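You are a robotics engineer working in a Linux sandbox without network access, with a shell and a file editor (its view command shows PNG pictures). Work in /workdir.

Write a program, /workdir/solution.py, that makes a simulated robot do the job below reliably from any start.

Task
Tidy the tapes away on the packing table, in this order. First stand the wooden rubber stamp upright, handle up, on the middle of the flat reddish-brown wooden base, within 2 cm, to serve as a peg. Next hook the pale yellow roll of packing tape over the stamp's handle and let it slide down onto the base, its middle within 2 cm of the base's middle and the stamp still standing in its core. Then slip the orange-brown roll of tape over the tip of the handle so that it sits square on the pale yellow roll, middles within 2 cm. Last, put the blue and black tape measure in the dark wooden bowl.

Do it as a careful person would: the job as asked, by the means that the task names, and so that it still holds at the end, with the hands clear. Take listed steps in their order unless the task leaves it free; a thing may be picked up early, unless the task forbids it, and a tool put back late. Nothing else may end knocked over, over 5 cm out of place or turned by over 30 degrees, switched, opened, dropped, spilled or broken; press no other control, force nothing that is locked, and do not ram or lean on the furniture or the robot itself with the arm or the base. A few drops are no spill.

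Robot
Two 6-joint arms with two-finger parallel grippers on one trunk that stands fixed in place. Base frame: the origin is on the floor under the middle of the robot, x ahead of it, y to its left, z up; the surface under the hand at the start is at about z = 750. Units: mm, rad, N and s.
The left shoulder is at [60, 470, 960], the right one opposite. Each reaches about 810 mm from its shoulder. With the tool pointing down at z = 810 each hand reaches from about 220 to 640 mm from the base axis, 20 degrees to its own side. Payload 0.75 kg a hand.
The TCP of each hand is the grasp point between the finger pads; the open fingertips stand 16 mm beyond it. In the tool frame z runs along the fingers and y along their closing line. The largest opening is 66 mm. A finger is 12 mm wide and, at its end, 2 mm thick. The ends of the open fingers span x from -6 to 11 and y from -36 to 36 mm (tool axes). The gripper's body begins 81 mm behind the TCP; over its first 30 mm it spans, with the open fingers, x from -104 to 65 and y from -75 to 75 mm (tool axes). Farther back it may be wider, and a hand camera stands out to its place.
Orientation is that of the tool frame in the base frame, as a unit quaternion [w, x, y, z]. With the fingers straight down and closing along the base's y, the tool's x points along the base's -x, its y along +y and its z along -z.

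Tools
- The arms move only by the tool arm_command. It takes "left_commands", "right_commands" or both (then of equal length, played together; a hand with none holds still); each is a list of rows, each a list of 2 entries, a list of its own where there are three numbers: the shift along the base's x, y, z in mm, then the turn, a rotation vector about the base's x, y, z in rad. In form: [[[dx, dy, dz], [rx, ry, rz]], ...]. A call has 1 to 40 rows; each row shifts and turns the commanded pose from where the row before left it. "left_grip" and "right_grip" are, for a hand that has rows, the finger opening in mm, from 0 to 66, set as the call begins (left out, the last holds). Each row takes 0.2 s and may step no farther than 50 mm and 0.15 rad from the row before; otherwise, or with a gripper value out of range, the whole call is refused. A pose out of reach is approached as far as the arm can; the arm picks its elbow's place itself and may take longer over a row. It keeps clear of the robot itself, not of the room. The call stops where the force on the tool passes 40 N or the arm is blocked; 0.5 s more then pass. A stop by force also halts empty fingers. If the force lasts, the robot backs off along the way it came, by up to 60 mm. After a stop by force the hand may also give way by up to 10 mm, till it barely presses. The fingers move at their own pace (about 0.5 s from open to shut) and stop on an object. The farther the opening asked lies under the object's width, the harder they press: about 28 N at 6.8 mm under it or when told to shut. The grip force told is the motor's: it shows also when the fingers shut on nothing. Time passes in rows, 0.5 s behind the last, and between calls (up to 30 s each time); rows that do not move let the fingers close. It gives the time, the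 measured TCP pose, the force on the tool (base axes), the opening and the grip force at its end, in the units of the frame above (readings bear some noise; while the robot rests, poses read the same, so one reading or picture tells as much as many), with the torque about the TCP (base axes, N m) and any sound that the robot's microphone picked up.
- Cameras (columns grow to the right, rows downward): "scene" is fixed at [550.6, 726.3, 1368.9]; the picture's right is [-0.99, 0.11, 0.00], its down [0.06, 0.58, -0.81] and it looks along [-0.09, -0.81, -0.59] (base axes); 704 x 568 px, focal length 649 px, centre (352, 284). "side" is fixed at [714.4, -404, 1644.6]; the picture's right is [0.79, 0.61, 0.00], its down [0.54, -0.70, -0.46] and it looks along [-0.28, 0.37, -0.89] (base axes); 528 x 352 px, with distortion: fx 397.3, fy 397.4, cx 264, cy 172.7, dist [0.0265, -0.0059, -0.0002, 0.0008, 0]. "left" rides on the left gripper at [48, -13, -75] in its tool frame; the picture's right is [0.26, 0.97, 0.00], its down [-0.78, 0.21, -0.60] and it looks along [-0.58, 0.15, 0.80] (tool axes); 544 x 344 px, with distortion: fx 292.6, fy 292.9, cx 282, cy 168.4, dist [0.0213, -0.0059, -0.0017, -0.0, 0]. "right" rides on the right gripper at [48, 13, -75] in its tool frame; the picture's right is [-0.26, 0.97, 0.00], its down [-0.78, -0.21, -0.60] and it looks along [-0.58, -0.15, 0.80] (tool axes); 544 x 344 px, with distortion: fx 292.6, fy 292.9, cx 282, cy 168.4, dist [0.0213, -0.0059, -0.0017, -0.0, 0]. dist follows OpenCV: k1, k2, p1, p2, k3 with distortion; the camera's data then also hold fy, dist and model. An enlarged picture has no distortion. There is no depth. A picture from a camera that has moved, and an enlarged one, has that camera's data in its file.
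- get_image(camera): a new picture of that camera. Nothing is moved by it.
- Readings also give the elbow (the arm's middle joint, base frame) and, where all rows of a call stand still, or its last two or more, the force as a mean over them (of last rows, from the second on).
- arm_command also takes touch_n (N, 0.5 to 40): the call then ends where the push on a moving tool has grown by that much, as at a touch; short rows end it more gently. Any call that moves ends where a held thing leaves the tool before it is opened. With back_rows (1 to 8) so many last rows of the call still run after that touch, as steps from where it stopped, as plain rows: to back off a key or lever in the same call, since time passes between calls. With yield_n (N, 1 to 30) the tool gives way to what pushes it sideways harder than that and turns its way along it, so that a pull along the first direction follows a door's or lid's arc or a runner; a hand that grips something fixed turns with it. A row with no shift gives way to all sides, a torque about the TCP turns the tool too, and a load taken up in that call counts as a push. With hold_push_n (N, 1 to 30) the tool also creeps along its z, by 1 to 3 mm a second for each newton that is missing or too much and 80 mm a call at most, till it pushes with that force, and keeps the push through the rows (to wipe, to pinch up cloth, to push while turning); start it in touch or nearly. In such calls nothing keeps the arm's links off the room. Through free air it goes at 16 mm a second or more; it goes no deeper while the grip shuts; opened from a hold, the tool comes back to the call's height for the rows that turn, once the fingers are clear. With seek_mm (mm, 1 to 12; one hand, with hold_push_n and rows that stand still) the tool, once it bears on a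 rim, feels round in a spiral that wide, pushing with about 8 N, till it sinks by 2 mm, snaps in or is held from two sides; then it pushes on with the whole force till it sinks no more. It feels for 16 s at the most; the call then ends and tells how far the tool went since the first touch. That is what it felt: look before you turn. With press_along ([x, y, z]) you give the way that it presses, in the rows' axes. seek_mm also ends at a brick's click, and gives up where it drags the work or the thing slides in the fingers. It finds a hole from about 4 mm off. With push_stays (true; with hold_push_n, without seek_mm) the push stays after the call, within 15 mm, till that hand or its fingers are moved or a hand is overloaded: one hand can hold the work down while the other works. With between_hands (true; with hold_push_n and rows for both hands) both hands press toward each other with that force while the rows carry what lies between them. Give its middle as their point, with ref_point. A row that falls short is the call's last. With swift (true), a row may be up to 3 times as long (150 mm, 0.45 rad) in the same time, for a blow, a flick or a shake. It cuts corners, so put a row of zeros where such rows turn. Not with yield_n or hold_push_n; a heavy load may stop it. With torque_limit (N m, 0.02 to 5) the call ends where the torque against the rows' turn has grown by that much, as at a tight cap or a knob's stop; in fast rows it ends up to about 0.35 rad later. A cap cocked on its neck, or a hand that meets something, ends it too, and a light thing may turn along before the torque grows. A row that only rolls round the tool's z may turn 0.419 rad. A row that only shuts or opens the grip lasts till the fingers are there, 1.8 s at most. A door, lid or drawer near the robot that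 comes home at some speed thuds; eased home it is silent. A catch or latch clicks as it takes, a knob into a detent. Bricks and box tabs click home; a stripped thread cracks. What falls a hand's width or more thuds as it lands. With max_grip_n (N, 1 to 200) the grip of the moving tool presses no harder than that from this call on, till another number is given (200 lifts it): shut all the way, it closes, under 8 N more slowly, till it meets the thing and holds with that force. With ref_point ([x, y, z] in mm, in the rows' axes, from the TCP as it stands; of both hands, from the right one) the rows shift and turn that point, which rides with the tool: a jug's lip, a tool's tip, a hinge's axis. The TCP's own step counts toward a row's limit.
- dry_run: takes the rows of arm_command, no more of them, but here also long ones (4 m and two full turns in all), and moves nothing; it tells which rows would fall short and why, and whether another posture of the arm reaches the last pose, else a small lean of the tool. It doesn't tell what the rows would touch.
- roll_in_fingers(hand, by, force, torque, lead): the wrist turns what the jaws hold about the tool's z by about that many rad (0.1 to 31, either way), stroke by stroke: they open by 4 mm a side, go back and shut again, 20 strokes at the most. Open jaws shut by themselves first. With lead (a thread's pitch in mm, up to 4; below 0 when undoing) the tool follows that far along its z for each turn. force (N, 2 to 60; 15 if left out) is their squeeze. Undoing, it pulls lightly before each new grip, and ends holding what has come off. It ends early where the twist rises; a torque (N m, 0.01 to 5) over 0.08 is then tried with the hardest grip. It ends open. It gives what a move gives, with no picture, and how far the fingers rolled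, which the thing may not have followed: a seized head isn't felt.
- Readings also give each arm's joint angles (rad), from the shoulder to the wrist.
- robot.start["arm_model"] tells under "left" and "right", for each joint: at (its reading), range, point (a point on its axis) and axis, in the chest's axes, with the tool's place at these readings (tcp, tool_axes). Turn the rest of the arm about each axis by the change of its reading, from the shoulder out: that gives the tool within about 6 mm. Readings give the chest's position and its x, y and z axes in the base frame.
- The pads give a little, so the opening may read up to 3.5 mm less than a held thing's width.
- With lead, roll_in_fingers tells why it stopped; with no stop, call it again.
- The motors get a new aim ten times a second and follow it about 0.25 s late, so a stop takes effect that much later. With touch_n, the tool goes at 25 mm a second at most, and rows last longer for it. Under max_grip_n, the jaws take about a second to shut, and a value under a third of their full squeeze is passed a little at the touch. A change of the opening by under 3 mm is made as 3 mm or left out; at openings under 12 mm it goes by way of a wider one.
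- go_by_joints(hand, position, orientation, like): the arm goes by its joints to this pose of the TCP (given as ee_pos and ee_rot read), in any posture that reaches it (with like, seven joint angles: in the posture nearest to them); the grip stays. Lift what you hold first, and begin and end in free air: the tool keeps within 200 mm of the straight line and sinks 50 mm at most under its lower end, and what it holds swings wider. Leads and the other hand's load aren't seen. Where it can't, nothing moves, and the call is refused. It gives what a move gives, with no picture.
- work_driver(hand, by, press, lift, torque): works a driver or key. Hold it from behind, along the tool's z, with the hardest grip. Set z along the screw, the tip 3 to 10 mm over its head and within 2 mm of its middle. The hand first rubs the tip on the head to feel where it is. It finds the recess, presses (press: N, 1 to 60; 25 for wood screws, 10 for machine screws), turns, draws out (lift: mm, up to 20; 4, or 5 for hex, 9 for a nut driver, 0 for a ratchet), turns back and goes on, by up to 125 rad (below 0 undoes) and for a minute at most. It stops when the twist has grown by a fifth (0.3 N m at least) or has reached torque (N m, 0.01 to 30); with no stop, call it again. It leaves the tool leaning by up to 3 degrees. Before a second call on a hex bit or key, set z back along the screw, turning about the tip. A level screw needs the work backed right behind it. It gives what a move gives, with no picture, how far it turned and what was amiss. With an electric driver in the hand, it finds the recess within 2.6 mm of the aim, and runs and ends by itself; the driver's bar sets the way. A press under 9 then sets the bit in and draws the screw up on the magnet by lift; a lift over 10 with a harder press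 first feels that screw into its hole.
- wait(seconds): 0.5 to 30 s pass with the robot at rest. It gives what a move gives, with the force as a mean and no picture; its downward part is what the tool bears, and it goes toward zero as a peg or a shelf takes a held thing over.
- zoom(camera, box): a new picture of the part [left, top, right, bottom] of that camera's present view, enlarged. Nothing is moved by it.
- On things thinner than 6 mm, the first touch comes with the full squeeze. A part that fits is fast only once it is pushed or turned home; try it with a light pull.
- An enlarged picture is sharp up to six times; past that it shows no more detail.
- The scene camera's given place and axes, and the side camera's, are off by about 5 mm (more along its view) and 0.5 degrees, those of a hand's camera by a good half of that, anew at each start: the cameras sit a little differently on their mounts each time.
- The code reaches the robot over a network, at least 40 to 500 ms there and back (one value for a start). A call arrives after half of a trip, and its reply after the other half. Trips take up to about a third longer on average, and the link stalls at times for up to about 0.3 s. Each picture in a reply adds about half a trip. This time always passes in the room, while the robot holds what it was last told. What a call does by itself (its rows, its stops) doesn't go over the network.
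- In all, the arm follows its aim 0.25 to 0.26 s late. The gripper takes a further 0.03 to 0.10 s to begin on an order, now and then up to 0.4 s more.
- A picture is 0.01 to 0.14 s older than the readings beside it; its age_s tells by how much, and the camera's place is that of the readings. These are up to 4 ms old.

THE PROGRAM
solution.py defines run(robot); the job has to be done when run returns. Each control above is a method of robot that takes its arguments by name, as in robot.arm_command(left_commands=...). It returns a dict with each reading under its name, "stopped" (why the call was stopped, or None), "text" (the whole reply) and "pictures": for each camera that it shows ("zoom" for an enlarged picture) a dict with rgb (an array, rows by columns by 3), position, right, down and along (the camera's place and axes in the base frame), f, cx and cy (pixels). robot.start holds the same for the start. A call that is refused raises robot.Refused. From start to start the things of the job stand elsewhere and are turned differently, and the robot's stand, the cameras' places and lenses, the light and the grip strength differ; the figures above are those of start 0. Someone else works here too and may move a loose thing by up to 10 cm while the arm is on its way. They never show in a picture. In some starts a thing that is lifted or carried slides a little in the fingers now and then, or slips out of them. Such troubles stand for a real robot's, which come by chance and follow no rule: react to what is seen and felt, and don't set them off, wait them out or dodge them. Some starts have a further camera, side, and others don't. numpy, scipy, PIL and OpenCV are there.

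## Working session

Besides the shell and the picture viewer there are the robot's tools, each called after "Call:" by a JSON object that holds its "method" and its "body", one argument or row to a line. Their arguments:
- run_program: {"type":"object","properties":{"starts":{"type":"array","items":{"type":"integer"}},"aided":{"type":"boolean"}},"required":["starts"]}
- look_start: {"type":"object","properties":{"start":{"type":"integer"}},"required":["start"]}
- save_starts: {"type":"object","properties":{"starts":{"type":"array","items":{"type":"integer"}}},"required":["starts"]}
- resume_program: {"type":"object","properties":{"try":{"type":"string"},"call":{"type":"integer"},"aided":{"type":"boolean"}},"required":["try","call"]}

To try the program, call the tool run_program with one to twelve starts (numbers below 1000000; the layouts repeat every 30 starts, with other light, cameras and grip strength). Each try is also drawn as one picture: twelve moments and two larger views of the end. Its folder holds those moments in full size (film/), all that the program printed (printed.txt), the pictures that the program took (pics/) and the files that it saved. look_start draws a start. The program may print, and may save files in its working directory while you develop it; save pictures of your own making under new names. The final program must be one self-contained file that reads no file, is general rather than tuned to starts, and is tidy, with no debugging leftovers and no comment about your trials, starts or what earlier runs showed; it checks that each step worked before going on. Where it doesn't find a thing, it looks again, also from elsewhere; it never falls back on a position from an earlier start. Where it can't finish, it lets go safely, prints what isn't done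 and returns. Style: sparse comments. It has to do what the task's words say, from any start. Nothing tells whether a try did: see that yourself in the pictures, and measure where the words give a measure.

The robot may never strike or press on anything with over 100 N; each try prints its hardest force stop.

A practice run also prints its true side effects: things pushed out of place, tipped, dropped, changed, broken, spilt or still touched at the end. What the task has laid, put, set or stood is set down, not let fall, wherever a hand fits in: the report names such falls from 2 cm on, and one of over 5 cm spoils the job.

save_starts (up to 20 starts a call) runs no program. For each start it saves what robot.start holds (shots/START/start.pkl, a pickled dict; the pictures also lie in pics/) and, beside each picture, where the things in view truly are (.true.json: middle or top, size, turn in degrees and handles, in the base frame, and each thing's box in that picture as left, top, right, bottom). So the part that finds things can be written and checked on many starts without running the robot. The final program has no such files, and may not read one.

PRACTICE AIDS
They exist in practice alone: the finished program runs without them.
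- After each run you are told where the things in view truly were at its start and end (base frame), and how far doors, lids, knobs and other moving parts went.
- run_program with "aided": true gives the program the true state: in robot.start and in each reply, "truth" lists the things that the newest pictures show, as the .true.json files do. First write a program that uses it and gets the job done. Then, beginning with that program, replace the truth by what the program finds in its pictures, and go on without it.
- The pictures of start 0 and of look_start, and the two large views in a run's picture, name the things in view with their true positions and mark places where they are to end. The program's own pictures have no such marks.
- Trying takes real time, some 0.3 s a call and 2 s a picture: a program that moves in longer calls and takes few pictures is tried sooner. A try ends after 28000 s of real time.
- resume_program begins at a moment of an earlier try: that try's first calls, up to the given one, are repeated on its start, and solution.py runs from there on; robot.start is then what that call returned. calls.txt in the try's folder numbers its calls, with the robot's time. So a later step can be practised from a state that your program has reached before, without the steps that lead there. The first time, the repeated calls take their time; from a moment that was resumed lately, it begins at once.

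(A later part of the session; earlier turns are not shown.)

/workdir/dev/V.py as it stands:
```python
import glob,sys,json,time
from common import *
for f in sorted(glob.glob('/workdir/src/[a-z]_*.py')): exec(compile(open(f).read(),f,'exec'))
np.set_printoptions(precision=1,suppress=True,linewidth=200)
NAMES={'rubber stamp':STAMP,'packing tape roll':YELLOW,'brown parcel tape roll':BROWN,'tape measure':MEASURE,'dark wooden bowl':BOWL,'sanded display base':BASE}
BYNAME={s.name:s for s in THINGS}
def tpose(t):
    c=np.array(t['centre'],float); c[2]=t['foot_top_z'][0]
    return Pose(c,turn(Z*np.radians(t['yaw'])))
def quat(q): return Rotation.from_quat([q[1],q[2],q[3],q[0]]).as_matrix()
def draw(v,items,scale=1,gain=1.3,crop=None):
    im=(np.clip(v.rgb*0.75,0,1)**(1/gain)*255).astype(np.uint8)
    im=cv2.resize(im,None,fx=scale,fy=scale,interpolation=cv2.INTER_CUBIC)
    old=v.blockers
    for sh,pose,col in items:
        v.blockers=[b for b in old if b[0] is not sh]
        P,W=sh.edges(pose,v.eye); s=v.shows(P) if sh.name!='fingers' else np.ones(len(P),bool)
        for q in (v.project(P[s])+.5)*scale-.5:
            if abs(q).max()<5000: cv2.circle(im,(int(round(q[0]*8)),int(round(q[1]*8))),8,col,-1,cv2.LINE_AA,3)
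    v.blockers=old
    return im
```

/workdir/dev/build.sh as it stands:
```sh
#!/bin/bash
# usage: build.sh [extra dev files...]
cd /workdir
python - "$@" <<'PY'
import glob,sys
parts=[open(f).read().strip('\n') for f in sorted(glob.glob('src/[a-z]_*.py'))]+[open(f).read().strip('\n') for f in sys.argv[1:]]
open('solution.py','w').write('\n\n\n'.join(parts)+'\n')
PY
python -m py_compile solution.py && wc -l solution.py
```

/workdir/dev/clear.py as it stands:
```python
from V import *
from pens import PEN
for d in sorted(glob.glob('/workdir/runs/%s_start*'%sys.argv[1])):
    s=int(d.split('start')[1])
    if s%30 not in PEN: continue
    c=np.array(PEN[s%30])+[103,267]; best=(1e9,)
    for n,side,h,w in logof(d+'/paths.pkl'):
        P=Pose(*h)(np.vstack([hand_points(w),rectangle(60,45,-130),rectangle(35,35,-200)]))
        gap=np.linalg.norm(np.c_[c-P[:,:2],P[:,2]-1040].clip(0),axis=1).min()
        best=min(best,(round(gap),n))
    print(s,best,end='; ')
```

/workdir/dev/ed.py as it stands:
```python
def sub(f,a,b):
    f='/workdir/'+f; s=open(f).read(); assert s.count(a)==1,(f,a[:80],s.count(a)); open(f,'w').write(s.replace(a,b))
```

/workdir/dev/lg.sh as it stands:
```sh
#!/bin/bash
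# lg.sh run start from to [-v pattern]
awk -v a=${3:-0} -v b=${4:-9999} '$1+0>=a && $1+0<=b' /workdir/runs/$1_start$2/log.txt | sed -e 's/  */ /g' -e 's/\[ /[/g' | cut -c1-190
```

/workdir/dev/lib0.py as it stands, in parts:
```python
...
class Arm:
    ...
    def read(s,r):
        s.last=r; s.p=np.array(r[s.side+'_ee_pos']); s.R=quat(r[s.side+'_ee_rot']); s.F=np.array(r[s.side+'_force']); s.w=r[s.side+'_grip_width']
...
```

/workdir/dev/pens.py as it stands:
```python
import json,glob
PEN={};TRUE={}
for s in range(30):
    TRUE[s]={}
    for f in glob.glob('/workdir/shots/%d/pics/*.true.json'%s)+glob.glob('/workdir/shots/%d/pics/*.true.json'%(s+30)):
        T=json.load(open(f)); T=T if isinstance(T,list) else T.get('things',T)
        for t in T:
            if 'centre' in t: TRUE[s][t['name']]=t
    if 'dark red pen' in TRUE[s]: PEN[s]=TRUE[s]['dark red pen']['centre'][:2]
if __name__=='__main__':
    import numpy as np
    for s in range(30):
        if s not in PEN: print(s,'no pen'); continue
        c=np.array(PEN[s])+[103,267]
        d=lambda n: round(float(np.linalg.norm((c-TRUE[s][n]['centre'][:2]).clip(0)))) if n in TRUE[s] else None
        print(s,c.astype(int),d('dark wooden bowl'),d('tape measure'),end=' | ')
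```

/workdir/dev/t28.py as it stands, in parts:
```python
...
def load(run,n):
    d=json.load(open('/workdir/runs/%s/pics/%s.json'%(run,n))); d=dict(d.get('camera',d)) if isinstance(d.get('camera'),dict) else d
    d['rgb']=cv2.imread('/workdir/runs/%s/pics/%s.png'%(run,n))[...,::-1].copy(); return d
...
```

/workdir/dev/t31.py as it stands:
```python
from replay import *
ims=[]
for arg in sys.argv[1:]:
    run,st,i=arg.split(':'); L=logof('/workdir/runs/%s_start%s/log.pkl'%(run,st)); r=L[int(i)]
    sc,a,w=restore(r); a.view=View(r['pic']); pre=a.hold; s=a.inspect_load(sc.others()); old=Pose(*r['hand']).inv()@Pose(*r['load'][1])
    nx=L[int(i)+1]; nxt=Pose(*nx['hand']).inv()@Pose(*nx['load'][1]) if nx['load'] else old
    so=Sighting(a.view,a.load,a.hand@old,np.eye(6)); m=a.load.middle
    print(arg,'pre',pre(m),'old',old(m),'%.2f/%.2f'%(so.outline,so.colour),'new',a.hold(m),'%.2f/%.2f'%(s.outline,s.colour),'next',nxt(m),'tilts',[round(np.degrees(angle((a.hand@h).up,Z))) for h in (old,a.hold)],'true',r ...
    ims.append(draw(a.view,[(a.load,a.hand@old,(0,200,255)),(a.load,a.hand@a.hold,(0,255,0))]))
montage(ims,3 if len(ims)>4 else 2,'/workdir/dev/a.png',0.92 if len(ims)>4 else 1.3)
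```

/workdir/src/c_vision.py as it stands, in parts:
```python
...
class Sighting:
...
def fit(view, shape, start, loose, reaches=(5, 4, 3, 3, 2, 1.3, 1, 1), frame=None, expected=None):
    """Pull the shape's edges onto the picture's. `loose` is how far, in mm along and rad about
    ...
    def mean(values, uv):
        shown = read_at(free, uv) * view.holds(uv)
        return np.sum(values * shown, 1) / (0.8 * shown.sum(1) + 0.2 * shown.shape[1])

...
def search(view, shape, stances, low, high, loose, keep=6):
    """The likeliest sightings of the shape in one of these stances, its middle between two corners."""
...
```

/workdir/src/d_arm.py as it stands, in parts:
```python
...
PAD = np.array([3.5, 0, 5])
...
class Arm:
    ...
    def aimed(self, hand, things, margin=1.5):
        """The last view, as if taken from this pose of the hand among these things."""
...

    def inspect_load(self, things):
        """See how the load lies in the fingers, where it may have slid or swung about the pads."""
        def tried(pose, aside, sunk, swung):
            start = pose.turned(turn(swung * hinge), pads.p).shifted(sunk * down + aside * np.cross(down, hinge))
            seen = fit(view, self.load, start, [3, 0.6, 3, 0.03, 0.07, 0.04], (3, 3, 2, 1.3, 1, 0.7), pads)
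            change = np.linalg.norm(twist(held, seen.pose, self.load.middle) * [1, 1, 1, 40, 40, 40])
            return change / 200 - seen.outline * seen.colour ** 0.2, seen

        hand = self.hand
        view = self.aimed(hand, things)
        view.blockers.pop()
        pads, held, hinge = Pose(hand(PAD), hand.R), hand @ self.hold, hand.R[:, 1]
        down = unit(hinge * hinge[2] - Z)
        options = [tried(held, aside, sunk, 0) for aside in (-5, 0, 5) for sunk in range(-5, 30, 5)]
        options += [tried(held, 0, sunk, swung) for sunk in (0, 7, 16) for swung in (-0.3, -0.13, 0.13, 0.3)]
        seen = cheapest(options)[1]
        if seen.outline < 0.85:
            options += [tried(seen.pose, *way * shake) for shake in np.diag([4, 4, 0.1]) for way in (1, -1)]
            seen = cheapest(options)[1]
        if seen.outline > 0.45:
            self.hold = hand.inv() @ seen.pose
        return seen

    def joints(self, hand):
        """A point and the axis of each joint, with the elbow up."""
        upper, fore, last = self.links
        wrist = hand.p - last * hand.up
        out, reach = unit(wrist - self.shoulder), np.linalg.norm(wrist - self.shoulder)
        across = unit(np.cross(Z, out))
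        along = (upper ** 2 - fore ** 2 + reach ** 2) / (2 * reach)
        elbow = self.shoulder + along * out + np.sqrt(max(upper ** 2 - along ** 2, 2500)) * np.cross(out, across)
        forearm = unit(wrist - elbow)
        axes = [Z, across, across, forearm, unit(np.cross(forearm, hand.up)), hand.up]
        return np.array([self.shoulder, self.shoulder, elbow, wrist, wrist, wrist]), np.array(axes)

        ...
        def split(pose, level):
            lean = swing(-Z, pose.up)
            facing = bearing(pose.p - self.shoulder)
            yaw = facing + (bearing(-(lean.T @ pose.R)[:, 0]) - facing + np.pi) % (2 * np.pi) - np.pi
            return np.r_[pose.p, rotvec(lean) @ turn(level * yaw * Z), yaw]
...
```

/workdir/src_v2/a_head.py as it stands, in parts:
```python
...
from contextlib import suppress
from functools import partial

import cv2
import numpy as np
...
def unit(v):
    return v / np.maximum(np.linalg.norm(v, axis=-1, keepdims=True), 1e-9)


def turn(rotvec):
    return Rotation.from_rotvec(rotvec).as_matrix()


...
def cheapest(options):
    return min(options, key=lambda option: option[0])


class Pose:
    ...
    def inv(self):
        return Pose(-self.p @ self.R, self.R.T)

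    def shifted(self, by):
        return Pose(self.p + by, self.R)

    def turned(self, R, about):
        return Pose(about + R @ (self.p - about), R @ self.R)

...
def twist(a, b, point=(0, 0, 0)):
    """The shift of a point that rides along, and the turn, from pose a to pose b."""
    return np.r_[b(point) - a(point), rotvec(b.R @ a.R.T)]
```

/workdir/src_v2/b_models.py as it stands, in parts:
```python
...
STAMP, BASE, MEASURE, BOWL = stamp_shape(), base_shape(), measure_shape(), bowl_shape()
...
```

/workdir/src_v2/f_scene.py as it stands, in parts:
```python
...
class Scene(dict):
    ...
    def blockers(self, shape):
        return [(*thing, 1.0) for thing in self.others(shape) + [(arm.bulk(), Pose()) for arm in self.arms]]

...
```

```bash
cd /workdir/dev; cat > t33.py <<'E'
import pickle,numpy as np,sys
np.set_printoptions(precision=2,suppress=True,linewidth=200)
D=[d for f in sys.argv[1:] for d in pickle.load(open(f,'rb')) if d[0] not in('027:415:18','027:415:19','027:415:20')]
def ev(name,f,show=False):
    T=[];E=[];bad=[]
    for k,n,R in D:
        r=R[np.argmin(f(R))]; T.append(abs(r[4]))
        if r[5]==r[5]: E.append(r[5])
        if abs(r[4])>6 or r[5]>9: bad.append('%s %s t%.0f e%.0f'%(k,n[:2],r[4],r[5]))
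    print('%-22s tilt mean %.2f p99 %.1f | rel mean %.2f p95 %.1f |'%(name,np.mean(T),np.percentile(T,99),np.mean(E),np.percentile(E,95)),len(bad),bad if show else '')
M=lambda R:R[:,0]*R[:,1]**.2
ev('now',lambda R:R[:,3]/200-M(R),True)
for p in 0.1,0.2,0.3,0.5: ev('len^%.1f'%p,lambda R:R[:,3]/200-M(R)*(R[:,2]/R[:,2].max())**p,p==.3)
for k in 6,12,20: ev('prior pts %d'%k,lambda R:R[:,3]/200-M(R)*R[:,2]/(R[:,2]+k),k==12)
for b in .3,.45: ev('evid %.2f'%b,lambda R:R[:,3]/200-(M(R)-b)*R[:,2]/R[:,2].max())
for k in 12,20: ev('prior pts %d /300'%k,lambda R:R[:,3]/300-M(R)*R[:,2]/(R[:,2]+k))
E
python t33.py cand1.pkl
```

```text
now                    tilt mean 1.17 p99 11.2 | rel mean 2.90 p95 6.3 | 13 ['027:411:6 st t-7 e6', '027:415:17 br t13 enan', '027:417:24 ta t11 enan', '021:122:24 ta t10 enan', '021:122:25 ta t14 e3', '021:122:27 ta t6 enan', '021:144:5 st t-8 e4', '021:144:6 st t-13 enan', '021:157:24 ta t15 enan', '021:157:25 ta t11 e4', '021:157:26 ta t12 e3', '021:157:27 ta t11 enan', '022:215:22 br t-0 e10']
len^0.1                tilt mean 1.16 p99 11.2 | rel mean 2.88 p95 6.3 | 13 
len^0.2                tilt mean 1.13 p99 11.1 | rel mean 2.90 p95 6.3 | 12 
len^0.3                tilt mean 1.12 p99 11.1 | rel mean 2.91 p95 6.3 | 12 ['027:411:6 st t-7 e7', '027:417:24 ta t11 enan', '021:122:24 ta t10 enan', '021:122:25 ta t14 e3', '021:122:27 ta t6 enan', '021:144:5 st t-9 e4', '021:144:6 st t-13 enan', '021:157:24 ta t15 enan', '021:157:25 ta t11 e4', '021:157:26 ta t12 e3', '021:157:27 ta t11 enan', '022:215:22 br t-0 e10']
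len^0.5                tilt mean 1.12 p99 11.1 | rel mean 2.94 p95 6.3 | 12 
prior pts 6            tilt mean 1.14 p99 11.1 | rel mean 2.91 p95 6.3 | 12 
prior pts 12           tilt mean 1.12 p99 11.1 | rel mean 2.92 p95 6.4 | 12 ['027:411:6 st t-7 e6', '027:417:24 ta t11 enan', '021:122:24 ta t10 enan', '021:122:25 ta t14 e3', '021:122:27 ta t6 enan', '021:144:5 st t-8 e4', '021:144:6 st t-13 enan', '021:157:24 ta t15 enan', '021:157:25 ta t11 e4', '021:157:26 ta t12 e3', '021:157:27 ta t11 enan', '022:215:22 br t-0 e10']
prior pts 20           tilt mean 1.14 p99 11.1 | rel mean 2.93 p95 6.6 | 12 
evid 0.30              tilt mean 1.12 p99 11.1 | rel mean 2.94 p95 6.3 | 13 
evid 0.45              tilt mean 1.12 p99 11.1 | rel mean 2.93 p95 6.3 | 12 
prior pts 12 /300      tilt mean 1.13 p99 11.1 | rel mean 2.91 p95 6.3 | 12 
prior pts 20 /300      tilt mean 1.13 p99 11.1 | rel mean 2.91 p95 6.3 | 12 
```

```bash
cd /workdir/dev; export OMP_NUM_THREADS=1; python - <<'E'
from ed import sub
sub('src/d_arm.py',"""            return change / 200 - seen.outline * seen.colour ** 0.2, seen
""","""            return change / 200 - seen.outline * seen.colour ** 0.2 * seen.length / (seen.length + 12), seen
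""")
E
./lg.sh 021 144 11 25 | grep -v ' mv ' | cut -c1-140; echo; ./lg.sh 027 411 11 25 | grep -v ' mv '| cut -c1-140; python t31.py 021:144:4 021:144:5 021:144:6 027:411:5 027:411:6 021:157:25 | cut -c1-170
```

```text
011 TRUE stamp [379, -253, 816] yaw 90 tilt 1 foot 776
012 #3 | dtilt [0. 0. 0.] doff [0. 0. 0.]
012 load [12.2 0.1 25.3] d [0.9 0.1 0.3] tilt 0.3 0.86/0.77/0.69
012 PLACE right base
013 TRUE stamp [380, -251, 863] yaw 91 tilt 1 foot 824
014 TRUE stamp [358, 39, 865] yaw 180 tilt 11 foot 820
015 #4 base 0.98/0.85/0.73 brown 0.78/0.98/0.55 | dtilt [0.5 -0.1 -0.2] doff [4.7 0.4 5.8]
015 load [10.5 1.7 24.8] d [-1.7 1.6 -0.5] tilt 7.3 0.63/0.63/0.70 REL dist 121 err [-0.6 -1.4 -0.2] true tilt 11
016 TRUE stamp [460, -21, 834] yaw -178 tilt 11 foot 789
017 TRUE stamp [461, -21, 824] yaw -178 tilt 12 foot 779
018 #5 base 0.98/0.96/0.27 | dtilt [-0. 0.3 -0.1] doff [-0.8 -0. 0.2]
018 load [8.9 1.3 25.5] d [-1.6 -0.3 0.8] tilt 2.4 0.58/0.80/0.74 REL dist 2 err [-3.2 -2.9 -0.4] true tilt 12
019 TRUE stamp [459, -19, 822] yaw -177 tilt 13 foot 777
020 TRUE stamp [461, -21, 821] yaw -178 tilt 13 foot 776
021 #6 | dtilt [0. 0. 0.] doff [0. 0. 0.]
021 load [9. 1.4 25. ] d [0.1 0.1 -0.5] tilt 0.4 0.58/0.81/0.74
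022 TRUE stamp [462, -20, 814] yaw -178 tilt 13 foot 769
024 TRUE stamp [462, -22, 809] yaw 172 tilt 0 foot 770
025 INSPECT stamp

012 TRUE stamp [415, -264, 817] yaw 90 tilt 2 foot 776
013 #3 yello 0.87/0.94/0.37 | dtilt [0.1 -0.3 -0.2] doff [0.5 -0.2 1.3]
013 load [12.3 0.2 24.9] d [0.2 0.2 1. ] tilt 3.1 0.86/0.79/0.71
013 PLACE right base
014 TRUE stamp [417, -263, 862] yaw 90 tilt 2 foot 822
015 TRUE stamp [232, 80, 864] yaw 15 tilt 7 foot 821
016 TRUE stamp [230, 84, 857] yaw 15 tilt 5 foot 815
017 #4 base 0.98/0.89/0.56 | dtilt [0.2 -1.6 0.8] doff [0.6 4.5 1.7]
017 load [10.2 -0.5 25.7] d [-2.1 -0.7 0.8] tilt 7.4 0.55/0.74/0.72 REL dist 128 err [4.2 -2.8 -3.7] true tilt 5
018 TRUE stamp [353, 48, 838] yaw 15 tilt 12 foot 795
019 TRUE stamp [355, 47, 828] yaw 15 tilt 12 foot 785
020 #5 base 0.81/0.87/0.33 | dtilt [0.3 -0.1 0. ] doff [2.2 -2.3 1.9]
020 load [13.9 -1.4 22.6] d [3.7 -0.9 -3.1] tilt 10.5 0.58/0.79/0.67 REL dist 9 err [4.1 1.8 -0.4] true tilt 12
021 TRUE stamp [353, 52, 818] yaw 10 tilt 13 foot 772
022 TRUE stamp [351, 55, 825] yaw 10 tilt 13 foot 779
024 #6 base 0.84/0.83/0.28 | dtilt [0.5 -0.1 0.2] doff [-1.8 1. 0.4]
024 load [15.4 -2.5 21. ] d [1.5 -1.1 -1.6] tilt 5.8 0.58/0.66/0.65 REL dist 5 err [4.9 3.9 -1.5] true tilt 13
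025 TRUE stamp [352, 56, 815] yaw 9 tilt 13 foot 770
021:144:4 pre [12.2  0.1 25.3] old [10.5  1.7 24.8] 0.63/0.63 new [11.9  3.2 24.1] 0.77/0.67 next [ 8.9  1.3 25.5] tilts [7, 8] true 11
021:144:5 pre [10.5  1.7 24.8] old [ 8.9  1.3 25.5] 0.58/0.80 new [ 8.9  1.2 25.1] 0.58/0.78 next [ 9.   1.4 25. ] tilts [3, 4] true 12
021:144:6 pre [ 8.9  1.3 25.5] old [ 9.   1.4 25. ] 0.58/0.81 new [ 8.9  1.4 25.5] 0.58/0.82 next [ 9.   1.4 25. ] tilts [0, 0] true 13
027:411:5 pre [10.2 -0.5 25.7] old [13.9 -1.4 22.6] 0.58/0.79 new [13.7 -1.8 22.6] 0.58/0.76 next [15.4 -2.5 21. ] tilts [11, 9] true 12
027:411:6 pre [13.9 -1.4 22.6] old [15.4 -2.5 21. ] 0.58/0.66 new [15.4 -2.5 21. ] 0.58/0.66 next [15.4 -2.5 21. ] tilts [6, 6] true 13
021:157:25 pre [ 5.2 -1.4 14. ] old [ 5.2 -1.8 14.2] 0.87/0.85 new [ 5.2 -1.8 14.1] 0.86/0.85 next [ 5.1 -1.8 14.2] tilts [16, 16] true 3
```

View /workdir/dev/a.png

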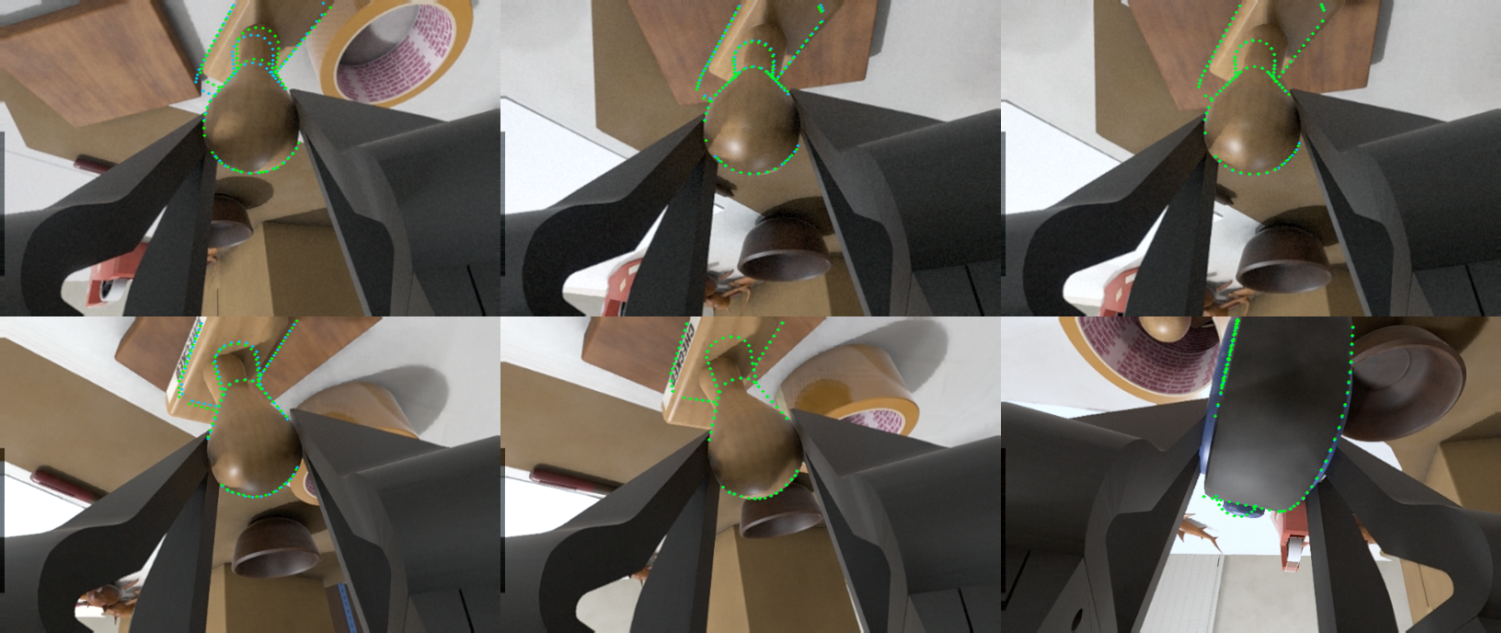

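```bash
cd /workdir/dev; export OMP_NUM_THREADS=1; python - <<'E'
p='/workdir/src/d_arm.py'; s=open(p).read()
a=s.index('    def inspect_load'); b=s.index('    def joints')
s=s[:a]+'''    def inspect_load(self, things):
        """See how the load lies in the fingers, where it may have slid or swung about the pads."""
        def tried(pose, aside, sunk, swung, keeled=0):
            start = pose.turned(turn(swung * hinge + keeled * across), pads.p).shifted(sunk * down + aside * across)
            seen = fit(view, self.load, start, [3, 0.6, 3, 0.03, 0.07, 0.04], (3, 3, 2, 1.3, 1, 0.7), pads)
            change = np.linalg.norm(twist(held, seen.pose, self.load.middle) * [1, 1, 1, 40, 40, 40])
            return change / 200 - seen.outline * seen.colour ** 0.2 * seen.length / (seen.length + 12), seen

        hand = self.hand
        view = self.aimed(hand, things)
        view.blockers.pop()
        pads, held, hinge = Pose(hand(PAD), hand.R), hand @ self.hold, hand.R[:, 1]
        across = unit(np.cross(hinge, Z))
        down = np.cross(hinge, across)
        moves = [*product((-5, 0, 5), range(-5, 30, 5), [0]), *product([0], (0, 7, 16), (-0.3, -0.13, 0.13, 0.3))]
        if self.load is STAMP:  # its round head turns every way
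            moves += product([0], (0, 4), (-0.15, 0, 0.15), (-0.26, -0.13, 0.13, 0.26))
        options = [tried(held, *move) for move in moves]
        seen = cheapest(options)[1]
        if seen.outline < 0.85:
            options += [tried(seen.pose, *way * shake) for shake in np.diag([4, 4, 0.1]) for way in (1, -1)]
            seen = cheapest(options)[1]
        if seen.outline > 0.45:
            self.hold = hand.inv() @ seen.pose
        return seen

'''+s[b:]
open(p,'w').write(s)
from ed import sub
sub('src/a_head.py',"from functools import partial\n","from functools import partial\nfrom itertools import product\n")
import numpy as np
h=np.array([0,1.,0]); a=np.cross(h,[0,0,1]); print(np.cross(h,a))
E
python t31.py 021:144:4 021:144:5 021:144:6 027:411:4 027:411:5 027:411:6 | cut -c1-170; python t31.py 027:415:17 027:410:24 021:142:10 021:144:6 027:411:5 027:411:6 | head -3 | cut -c1-170
```

```text
[ 0.  0. -1.]
021:144:4 pre [12.2  0.1 25.3] old [10.5  1.7 24.8] 0.63/0.63 new [12.2  3.5 24.4] 0.83/0.71 next [ 8.9  1.3 25.5] tilts [7, 10] true 11
021:144:5 pre [10.5  1.7 24.8] old [ 8.9  1.3 25.5] 0.58/0.80 new [11.9  4.9 24. ] 0.79/0.73 next [ 9.   1.4 25. ] tilts [3, 10] true 12
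021:144:6 pre [ 8.9  1.3 25.5] old [ 9.   1.4 25. ] 0.58/0.81 new [11.7  4.7 24.2] 0.78/0.77 next [ 9.   1.4 25. ] tilts [0, 12] true 13
027:411:4 pre [12.3  0.2 24.9] old [10.2 -0.5 25.7] 0.55/0.74 new [12.1 -2.6 24.9] 0.81/0.82 next [13.9 -1.4 22.6] tilts [6, 7] true 5
027:411:5 pre [10.2 -0.5 25.7] old [13.9 -1.4 22.6] 0.58/0.79 new [12.1 -4.8 22.9] 0.84/0.72 next [15.4 -2.5 21. ] tilts [11, 12] true 12
027:411:6 pre [13.9 -1.4 22.6] old [15.4 -2.5 21. ] 0.58/0.66 new [11.5 -5.9 21.8] 0.85/0.61 next [15.4 -2.5 21. ] tilts [6, 14] true 13
027:415:17 pre [ 10.7 -43.9  13. ] old [ 11.8 -45.    9.8] 0.80/0.82 new [ 16.5 -45.   13.5] 0.73/0.63 next [ 18.6 -44.9   6.2] tilts [15, 3] true 2
027:410:24 pre [ 6.3 -0.  11.3] old [19.7 -1.4 37.7] 0.80/0.98 new [19.7 -1.4 37.7] 0.80/0.98 next [19.7 -1.4 37.7] tilts [2, 2] true 3
021:142:10 pre [13.7 43.9 15.4] old [16.3 42.2 16. ] 0.89/0.78 new [15.5 42.1 17.2] 0.86/0.80 next [17.5 42.  15.4] tilts [1, 1] true 1
```

View /workdir/dev/a.png

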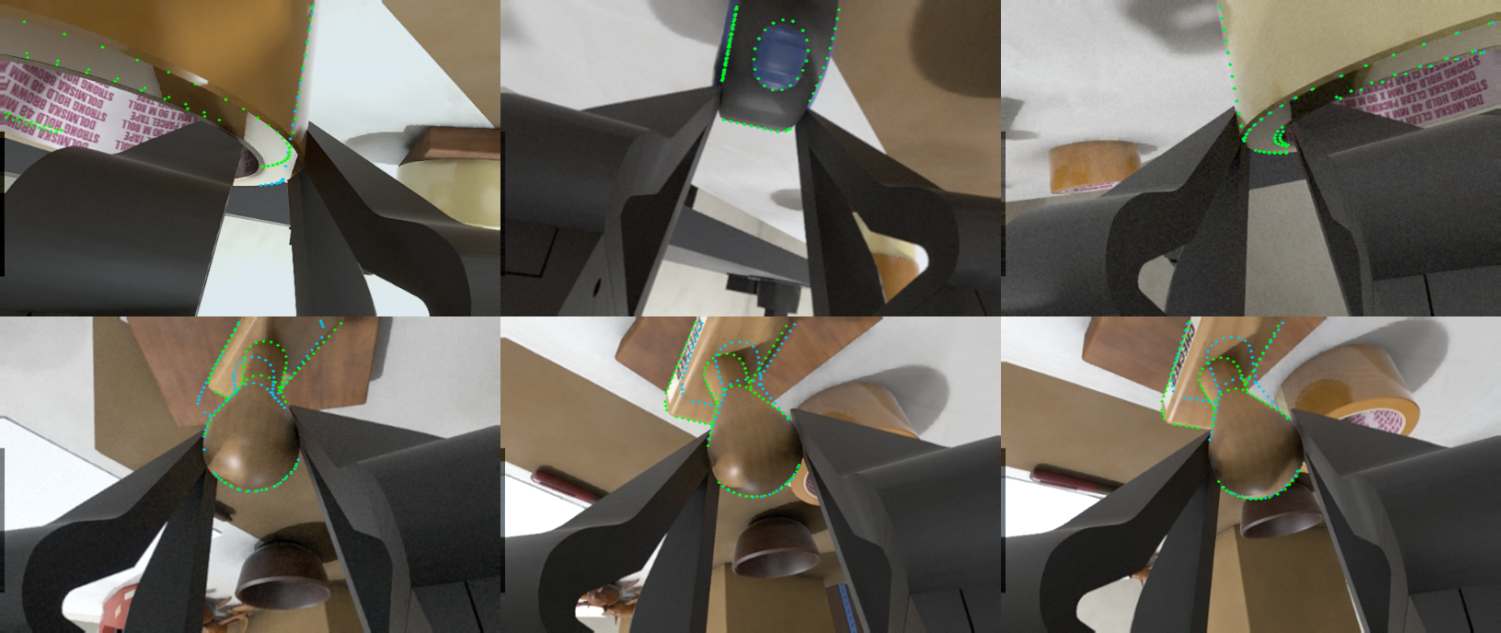

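```bash
cd /workdir/dev; ./build.sh dev/x_debug.py; cat > stats2.py <<'E'
# anomalies per start: load tilt errors, weak fits, big relative errors, pushes of things not being handled
import sys,glob,re,numpy as np
for run in sys.argv[1:]:
  for d in sorted(glob.glob('/workdir/runs/%s_start*'%run)):
    out=[]; F=[0]; cur=None; tilt={}
    for l in open(d+'/log.txt'):
        n=l[:3]; w=l.split()
        if len(w)>2 and w[1]=='PICK': cur=w[2][:5]
        m=re.search(r'TRUE (\w+) .*tilt (\d+)',l)
        if m: tilt[m.group(1)]=int(m.group(2))
        m=re.search(r' load .*tilt (\S+) (\S+?)/',l)
        if m:
            e=float(m.group(1))-tilt.get(cur[:5].strip(),0)
            if abs(e)>6 and cur!='tape' or float(m.group(2))<.6: out.append('%s:%s t%+.0f o%s'%(n,cur[:2],e,m.group(2)))
        m=re.search(r'REL dist (\d+) err \[(.*?)\]',l)
        if m:
            e=np.linalg.norm([float(x) for x in m.group(2).split()])
            if e>8: out.append('%s:%s rel%.0f@%s'%(n,cur[:2],e,m.group(1)))
        if ' mv ' in l: F.append(np.linalg.norm([float(x) for x in re.search(r'F \[(.*?)\]',l).group(1).split()]))
    print(d.split('start')[-1],'F%.0f'%max(F),*out,sep=' | ')
E
```

```text
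1553 solution.py
```

Call:
{"method": "run_program", "body": {
  "starts": [450,451,452,453,455,456,457,458,459,461,462,464],
  "aided": true
}}

```text
start 450: the program ran to its end; ended at 295 s after 128 calls; force stops 0; side effects: none; picture: runs/028_start450/film.png
truly, at the start (base frame, mm): rubber stamp middle [542.0, -340.0, 789.0], turned 90.0 degrees; sanded display base middle [428.0, -77.0, 760.0], turned 45.0 degrees; packing tape roll middle [393.0, -251.0, 774.0], turned 14.0 degrees; brown parcel tape roll middle [408.0, 103.0, 774.0], turned -49.0 degrees; tape measure middle [402.0, 325.0, 783.0], turned 43.0 degrees; wood bowl top [689.0, 111.0, 757.0], turned -4.0 degrees
truly, at the end (base frame, mm): rubber stamp middle [433.0, -73.0, 809.0], turned 59.0 degrees; sanded display base middle [428.0, -77.0, 760.0], turned 44.0 degrees; packing tape roll middle [434.0, -72.0, 794.0], turned -44.0 degrees; brown parcel tape roll middle [431.0, -77.0, 842.0], turned 43.0 degrees; tape measure middle [695.0, 102.0, 801.0], turned 163.0 degrees; wood bowl top [694.0, 102.0, 757.0], turned -12.0 degrees
All done.

start 451: the program ran to its end; ended at 304 s after 125 calls; force stops 0; side effects: none; picture: runs/028_start451/film.png
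truly, at the start (base frame, mm): rubber stamp middle [418.0, -377.0, 789.0], turned 90.0 degrees; sanded display base middle [407.0, -30.0, 760.0], turned -19.0 degrees; packing tape roll middle [374.0, -263.0, 774.0], turned 107.0 degrees; brown parcel tape roll middle [336.0, 137.0, 774.0], turned -85.0 degrees; tape measure middle [403.0, 398.0, 783.0], turned -152.0 degrees; wood bowl top [580.0, 150.0, 757.0], turned -99.0 degrees; dark wooden bowl middle [580.0, 150.0, 778.0], turned -99.0 degrees; dark red pen middle [577.0, 13.0, 757.0], turned 78.0 degrees
truly, at the end (base frame, mm): rubber stamp middle [407.0, -31.0, 809.0], turned -165.0 degrees; sanded display base middle [407.0, -30.0, 760.0], turned -19.0 degrees; packing tape roll middle [409.0, -29.0, 794.0], turned 57.0 degrees; brown parcel tape roll middle [411.0, -24.0, 842.0], turned 38.0 degrees; tape measure middle [579.0, 150.0, 801.0], turned -1.0 degrees; wood bowl top [579.0, 150.0, 757.0], turned -99.0 degrees; carving wrapped in paper middle [624.0, -414.0, 766.0], turned 174.0 degrees
All done.

start 452: the program ran to its end; ended at 270 s after 122 calls; force stops 0; side effects: none; picture: runs/028_start452/film.png
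truly, at the start (base frame, mm): rubber stamp middle [310.0, -276.0, 789.0], turned 90.0 degrees; sanded display base middle [332.0, 77.0, 760.0], turned -54.0 degrees; packing tape roll middle [309.0, -151.0, 774.0], turned 25.0 degrees; brown parcel tape roll middle [343.0, 331.0, 774.0], turned -22.0 degrees; tape measure middle [489.0, 472.0, 783.0], turned -15.0 degrees; wood bowl top [629.0, 259.0, 757.0], turned 30.0 degrees; dark red pen middle [577.0, 113.0, 757.0], turned 78.0 degrees; dark wooden bowl middle [629.0, 259.0, 778.0], turned 30.0 degrees; carving wrapped in paper middle [624.0, -314.0, 766.0], turned 174.0 degrees
truly, at the end (base frame, mm): rubber stamp middle [333.0, 77.0, 809.0], turned 15.0 degrees; sanded display base middle [332.0, 77.0, 760.0], turned -54.0 degrees; packing tape roll middle [334.0, 80.0, 794.0], turned -84.0 degrees; brown parcel tape roll middle [334.0, 83.0, 842.0], turned 7.0 degrees; tape measure middle [628.0, 260.0, 801.0], turned -16.0 degrees; wood bowl top [629.0, 260.0, 757.0], turned 32.0 degrees; pale pink wrapping sheet middle [632.0, -430.0, 755.0], its own corners [[753.0, -499.0, 751.0], [743.0, -343.0, 763.0], [512.0, -361.0, 758.0], [522.0, -515.0, 756.0]], 100% lying open
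All done.

start 453: the program ran to its end; ended at 245 s after 118 calls; force stops 0; side effects: none; picture: runs/028_start453/film.png
truly, at the start (base frame, mm): rubber stamp middle [299.0, -281.0, 789.0], turned 90.0 degrees; sanded display base middle [365.0, 40.0, 760.0], turned 80.0 degrees; packing tape roll middle [384.0, -105.0, 774.0], turned -165.0 degrees; brown parcel tape roll middle [340.0, 188.0, 774.0], turned 40.0 degrees; tape measure middle [304.0, 328.0, 783.0], turned -7.0 degrees; wood bowl top [447.0, 403.0, 757.0], turned 175.0 degrees; dark wooden bowl middle [447.0, 403.0, 778.0], turned 175.0 degrees; dark red pen middle [527.0, 63.0, 757.0], turned 78.0 degrees
truly, at the end (base frame, mm): rubber stamp middle [365.0, 39.0, 809.0], turned 17.0 degrees; sanded display base middle [365.0, 40.0, 760.0], turned 80.0 degrees; packing tape roll middle [368.0, 38.0, 794.0], turned 153.0 degrees; brown parcel tape roll middle [366.0, 40.0, 842.0], turned 44.0 degrees; tape measure middle [447.0, 403.0, 801.0], turned -7.0 degrees; wood bowl top [447.0, 403.0, 757.0], turned 175.0 degrees; dark wooden bowl middle [447.0, 403.0, 778.0], turned 175.0 degrees; pale pink wrapping sheet middle [582.0, -480.0, 755.0], its own corners [[703.0, -549.0, 751.0], [693.0, -392.0, 763.0], [463.0, -411.0, 758.0], [473.0, -565.0, 756.0]], 100% lying open; carving wrapped in paper middle [575.0, -363.0, 766.0], turned 174.0 degrees; pale pink wrapping sheet middle [604.0, -510.0, 764.0], its own corners [[669.0, -635.0, 764.0], [695.0, -406.0, 776.0], [538.0, -388.0, 781.0], [513.0, -615.0, 750.0]], 100% lying open
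All done.

start 455: the program ran to its end; ended at 387 s after 165 calls; force stops 0; side effects: none; picture: runs/028_start455/film.png
truly, at the start (base frame, mm): rubber stamp middle [425.0, -349.0, 789.0], turned 90.0 degrees; sanded display base middle [473.0, -58.0, 760.0], turned -81.0 degrees; packing tape roll middle [369.0, -189.0, 774.0], turned -101.0 degrees; brown parcel tape roll middle [421.0, 81.0, 774.0], turned -5.0 degrees; tape measure middle [340.0, 365.0, 783.0], turned -71.0 degrees; wood bowl top [520.0, 305.0, 757.0], turned -15.0 degrees; dark red pen middle [627.0, 13.0, 757.0], turned 78.0 degrees; dark wooden bowl middle [520.0, 305.0, 778.0], turned -15.0 degrees
truly, at the end (base frame, mm): rubber stamp middle [480.0, -59.0, 809.0], turned -164.0 degrees; sanded display base middle [473.0, -58.0, 760.0], turned -81.0 degrees; packing tape roll middle [483.0, -58.0, 794.0], turned 142.0 degrees; brown parcel tape roll middle [488.0, -57.0, 842.0], turned -104.0 degrees; tape measure middle [518.0, 304.0, 801.0], turned -128.0 degrees; wood bowl top [518.0, 304.0, 757.0], turned -16.0 degrees; dark wooden bowl middle [518.0, 304.0, 778.0], turned -16.0 degrees
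Trying again: the yellow roll has been lost from sight.
Trying again: the right arm stopped in row 6 (right hand): the held thing left the tool; the commanded pose is now the measured one.
Trying again: the left arm stopped in row 4 (left hand): the held thing left the tool; the commanded pose is now the measured one.
All done.

start 456: the program ran to its end; ended at 275 s after 125 calls; force stops 0; side effects: none; picture: runs/028_start456/film.png
truly, at the start (base frame, mm): rubber stamp middle [520.0, -360.0, 789.0], turned 90.0 degrees; sanded display base middle [394.0, -91.0, 760.0], turned 146.0 degrees; packing tape roll middle [470.0, -230.0, 774.0], turned 90.0 degrees; brown parcel tape roll middle [348.0, 159.0, 774.0], turned 23.0 degrees; tape measure middle [596.0, 283.0, 783.0], turned 47.0 degrees; wood bowl top [610.0, 99.0, 757.0], turned -11.0 degrees; dark wooden bowl middle [610.0, 99.0, 778.0], turned -11.0 degrees; dark red pen middle [627.0, -37.0, 757.0], turned 78.0 degrees
truly, at the end (base frame, mm): rubber stamp middle [393.0, -89.0, 809.0], turned 76.0 degrees; sanded display base middle [394.0, -91.0, 760.0], turned 146.0 degrees; packing tape roll middle [394.0, -87.0, 794.0], turned 65.0 degrees; brown parcel tape roll middle [396.0, -89.0, 842.0], turned 132.0 degrees; tape measure middle [610.0, 100.0, 801.0], turned -29.0 degrees; wood bowl top [610.0, 100.0, 757.0], turned -11.0 degrees
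All done.

start 457: the program ran to its end; ended at 272 s after 121 calls; force stops 0; side effects: none; picture: runs/028_start457/film.png
truly, at the start (base frame, mm): rubber stamp middle [453.0, -176.0, 789.0], turned 90.0 degrees; sanded display base middle [473.0, 24.0, 760.0], turned -179.0 degrees; packing tape roll middle [361.0, -232.0, 774.0], turned 102.0 degrees; brown parcel tape roll middle [335.0, 65.0, 774.0], turned -39.0 degrees; tape measure middle [343.0, 232.0, 783.0], turned 33.0 degrees; wood bowl top [591.0, 185.0, 757.0], turned -93.0 degrees; dark wooden bowl middle [591.0, 185.0, 778.0], turned -93.0 degrees; dark red pen middle [627.0, 13.0, 757.0], turned 78.0 degrees
truly, at the end (base frame, mm): rubber stamp middle [479.0, 33.0, 809.0], turned 152.0 degrees; sanded display base middle [473.0, 24.0, 760.0], turned -179.0 degrees; packing tape roll middle [483.0, 36.0, 794.0], turned -36.0 degrees; brown parcel tape roll middle [482.0, 32.0, 842.0], turned 46.0 degrees; tape measure middle [593.0, 180.0, 801.0], turned -26.0 degrees; wood bowl top [593.0, 180.0, 757.0], turned -89.0 degrees
All done.

start 458: the program ran to its end; ended at 284 s after 127 calls; force stops 0; side effects: none; picture: runs/028_start458/film.png
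truly, at the start (base frame, mm): rubber stamp middle [510.0, -419.0, 789.0], turned 90.0 degrees; sanded display base middle [366.0, -1.0, 760.0], turned -68.0 degrees; packing tape roll middle [391.0, -182.0, 774.0], turned 60.0 degrees; brown parcel tape roll middle [361.0, 199.0, 774.0], turned -90.0 degrees; tape measure middle [501.0, 419.0, 783.0], turned -176.0 degrees; wood bowl top [559.0, 283.0, 757.0], turned -31.0 degrees; dark red pen middle [627.0, 13.0, 757.0], turned 78.0 degrees; dark wooden bowl middle [559.0, 283.0, 778.0], turned -31.0 degrees; white wrapping sheet middle [747.0, -169.0, 751.0], its own corners [[817.0, -408.0, 751.0], [936.0, -5.0, 751.0], [677.0, 71.0, 752.0], [558.0, -332.0, 750.0]], 100% lying open; carving wrapped in paper middle [675.0, -413.0, 766.0], turned 174.0 degrees; white wrapping sheet middle [756.0, -178.0, 751.0], its own corners [[836.0, -414.0, 751.0], [938.0, -6.0, 751.0], [676.0, 59.0, 751.0], [574.0, -349.0, 750.0]], 100% lying open; white wrapping sheet middle [765.0, -172.0, 750.0], its own corners [[856.0, -404.0, 750.0], [939.0, 7.0, 750.0], [674.0, 61.0, 750.0], [591.0, -351.0, 750.0]], 100% lying open
truly, at the end (base frame, mm): rubber stamp middle [368.0, 1.0, 809.0], turned 91.0 degrees; sanded display base middle [366.0, -1.0, 760.0], turned -68.0 degrees; packing tape roll middle [371.0, 2.0, 794.0], turned 68.0 degrees; brown parcel tape roll middle [370.0, 2.0, 842.0], turned -1.0 degrees; tape measure middle [559.0, 283.0, 801.0], turned 95.0 degrees; dark wooden bowl middle [559.0, 283.0, 778.0], turned -31.0 degrees
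Trying again: the yellow roll is not where it was.
All done.

start 459: the program ran to its end; ended at 337 s after 145 calls; force stops 0; side effects: none; picture: runs/028_start459/film.png
truly, at the start (base frame, mm): rubber stamp middle [457.0, -352.0, 789.0], turned 90.0 degrees; sanded display base middle [422.0, -95.0, 760.0], turned 63.0 degrees; packing tape roll middle [355.0, -289.0, 774.0], turned 125.0 degrees; brown parcel tape roll middle [314.0, 42.0, 774.0], turned 180.0 degrees; tape measure middle [303.0, 215.0, 783.0], turned -40.0 degrees; wood bowl top [482.0, 297.0, 757.0], turned -10.0 degrees; dark wooden bowl middle [482.0, 297.0, 778.0], turned -10.0 degrees; dark red pen middle [577.0, 13.0, 757.0], turned 78.0 degrees; carving wrapped in paper middle [625.0, -413.0, 766.0], turned 174.0 degrees
truly, at the end (base frame, mm): rubber stamp middle [421.0, -95.0, 809.0], turned 106.0 degrees; sanded display base middle [422.0, -95.0, 760.0], turned 63.0 degrees; packing tape roll middle [424.0, -93.0, 794.0], turned 65.0 degrees; brown parcel tape roll middle [422.0, -96.0, 842.0], turned 176.0 degrees; tape measure middle [482.0, 299.0, 801.0], turned -26.0 degrees; wood bowl top [482.0, 298.0, 757.0], turned -10.0 degrees; dark wooden bowl middle [482.0, 298.0, 778.0], turned -10.0 degrees; carving wrapped in paper middle [625.0, -413.0, 766.0], turned 174.0 degrees; pale pink wrapping sheet middle [632.0, -530.0, 755.0], its own corners [[753.0, -599.0, 751.0], [743.0, -442.0, 763.0], [513.0, -461.0, 758.0], [523.0, -615.0, 756.0]], 100% lying open
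Trying again: the yellow roll has been lost from sight.
Trying again: the brown roll has slipped out of the fingers.
All done.

start 461: the program ran to its end; ended at 342 s after 137 calls; force stops 0; side effects: none; picture: runs/028_start461/film.png
truly, at the start (base frame, mm): rubber stamp middle [448.0, -274.0, 789.0], turned 90.0 degrees; sanded display base middle [425.0, -20.0, 760.0], turned -130.0 degrees; packing tape roll middle [411.0, -158.0, 774.0], turned -89.0 degrees; brown parcel tape roll middle [427.0, 128.0, 774.0], turned 76.0 degrees; tape measure middle [465.0, 364.0, 783.0], turned 66.0 degrees; wood bowl top [578.0, 342.0, 757.0], turned 85.0 degrees
truly, at the end (base frame, mm): rubber stamp middle [427.0, -20.0, 809.0], turned 48.0 degrees; sanded display base middle [425.0, -20.0, 760.0], turned -130.0 degrees; packing tape roll middle [430.0, -21.0, 794.0], turned -150.0 degrees; brown parcel tape roll middle [429.0, -16.0, 842.0], turned 154.0 degrees; tape measure middle [577.0, 342.0, 801.0], turned 36.0 degrees; dark wooden bowl middle [577.0, 342.0, 778.0], turned 88.0 degrees
Trying again: the yellow roll has been lost from sight.
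All done.

start 462: the program ran to its end; ended at 321 s after 138 calls; force stops 0; side effects: none; picture: runs/028_start462/film.png
truly, at the start (base frame, mm): rubber stamp middle [367.0, -271.0, 789.0], turned 90.0 degrees; sanded display base middle [436.0, -34.0, 760.0], turned -25.0 degrees; packing tape roll middle [496.0, -214.0, 774.0], turned 103.0 degrees; brown parcel tape roll middle [408.0, 121.0, 774.0], turned -84.0 degrees; tape measure middle [409.0, 405.0, 783.0], turned -44.0 degrees; wood bowl top [468.0, 264.0, 757.0], turned -93.0 degrees; dark wooden bowl middle [468.0, 264.0, 778.0], turned -93.0 degrees; dark red pen middle [627.0, 13.0, 757.0], turned 78.0 degrees
truly, at the end (base frame, mm): rubber stamp middle [439.0, -35.0, 809.0], turned -180.0 degrees; sanded display base middle [436.0, -34.0, 760.0], turned -25.0 degrees; packing tape roll middle [443.0, -35.0, 794.0], turned 106.0 degrees; brown parcel tape roll middle [445.0, -34.0, 842.0], turned -177.0 degrees; tape measure middle [468.0, 264.0, 801.0], turned -29.0 degrees; wood bowl top [468.0, 264.0, 757.0], turned -93.0 degrees; dark wooden bowl middle [468.0, 264.0, 778.0], turned -93.0 degrees
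Trying again: the right arm stopped in row 5 (right hand): the held thing left the tool; the commanded pose is now the measured one.
All done.

start 464: the program ran to its end; ended at 269 s after 115 calls; force stops 0; side effects: none; picture: runs/028_start464/film.png
truly, at the start (base frame, mm): rubber stamp middle [413.0, -346.0, 789.0], turned 90.0 degrees; sanded display base middle [389.0, -95.0, 760.0], turned 0.0 degrees; packing tape roll middle [395.0, -227.0, 774.0], turned 88.0 degrees; brown parcel tape roll middle [334.0, 125.0, 774.0], turned 136.0 degrees; tape measure middle [414.0, 287.0, 783.0], turned 119.0 degrees; wood bowl top [599.0, 309.0, 757.0], turned -15.0 degrees; dark red pen middle [627.0, 13.0, 757.0], turned 78.0 degrees; dark wooden bowl middle [599.0, 309.0, 778.0], turned -15.0 degrees
truly, at the end (base frame, mm): rubber stamp middle [387.0, -94.0, 809.0], turned 120.0 degrees; sanded display base middle [389.0, -95.0, 760.0], turned 0.0 degrees; packing tape roll middle [389.0, -93.0, 794.0], turned 71.0 degrees; brown parcel tape roll middle [389.0, -98.0, 842.0], turned -172.0 degrees; tape measure middle [600.0, 308.0, 801.0], turned 30.0 degrees; wood bowl top [600.0, 308.0, 757.0], turned -16.0 degrees
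All done.
```

```bash
cd /workdir/dev; python stats2.py 028; OMP_NUM_THREADS=1 python clear.py 028
```

```text
450 | F36
451 | F27
452 | F31 | 017:st rel8@97
453 | F28
455 | F31
456 | F31
457 | F29
458 | F28
459 | F25
461 | F29
462 | F25
464 | F27
450 (63, 125); 451 (100, 121); 452 (61, 112); 453 (62, 105); 455 (143, 162); 456 (85, 108); 457 (112, 116); 458 (95, 124); 459 (106, 132); 461 (40, 125); 462 (156, 131); 464 (86, 102); 
```

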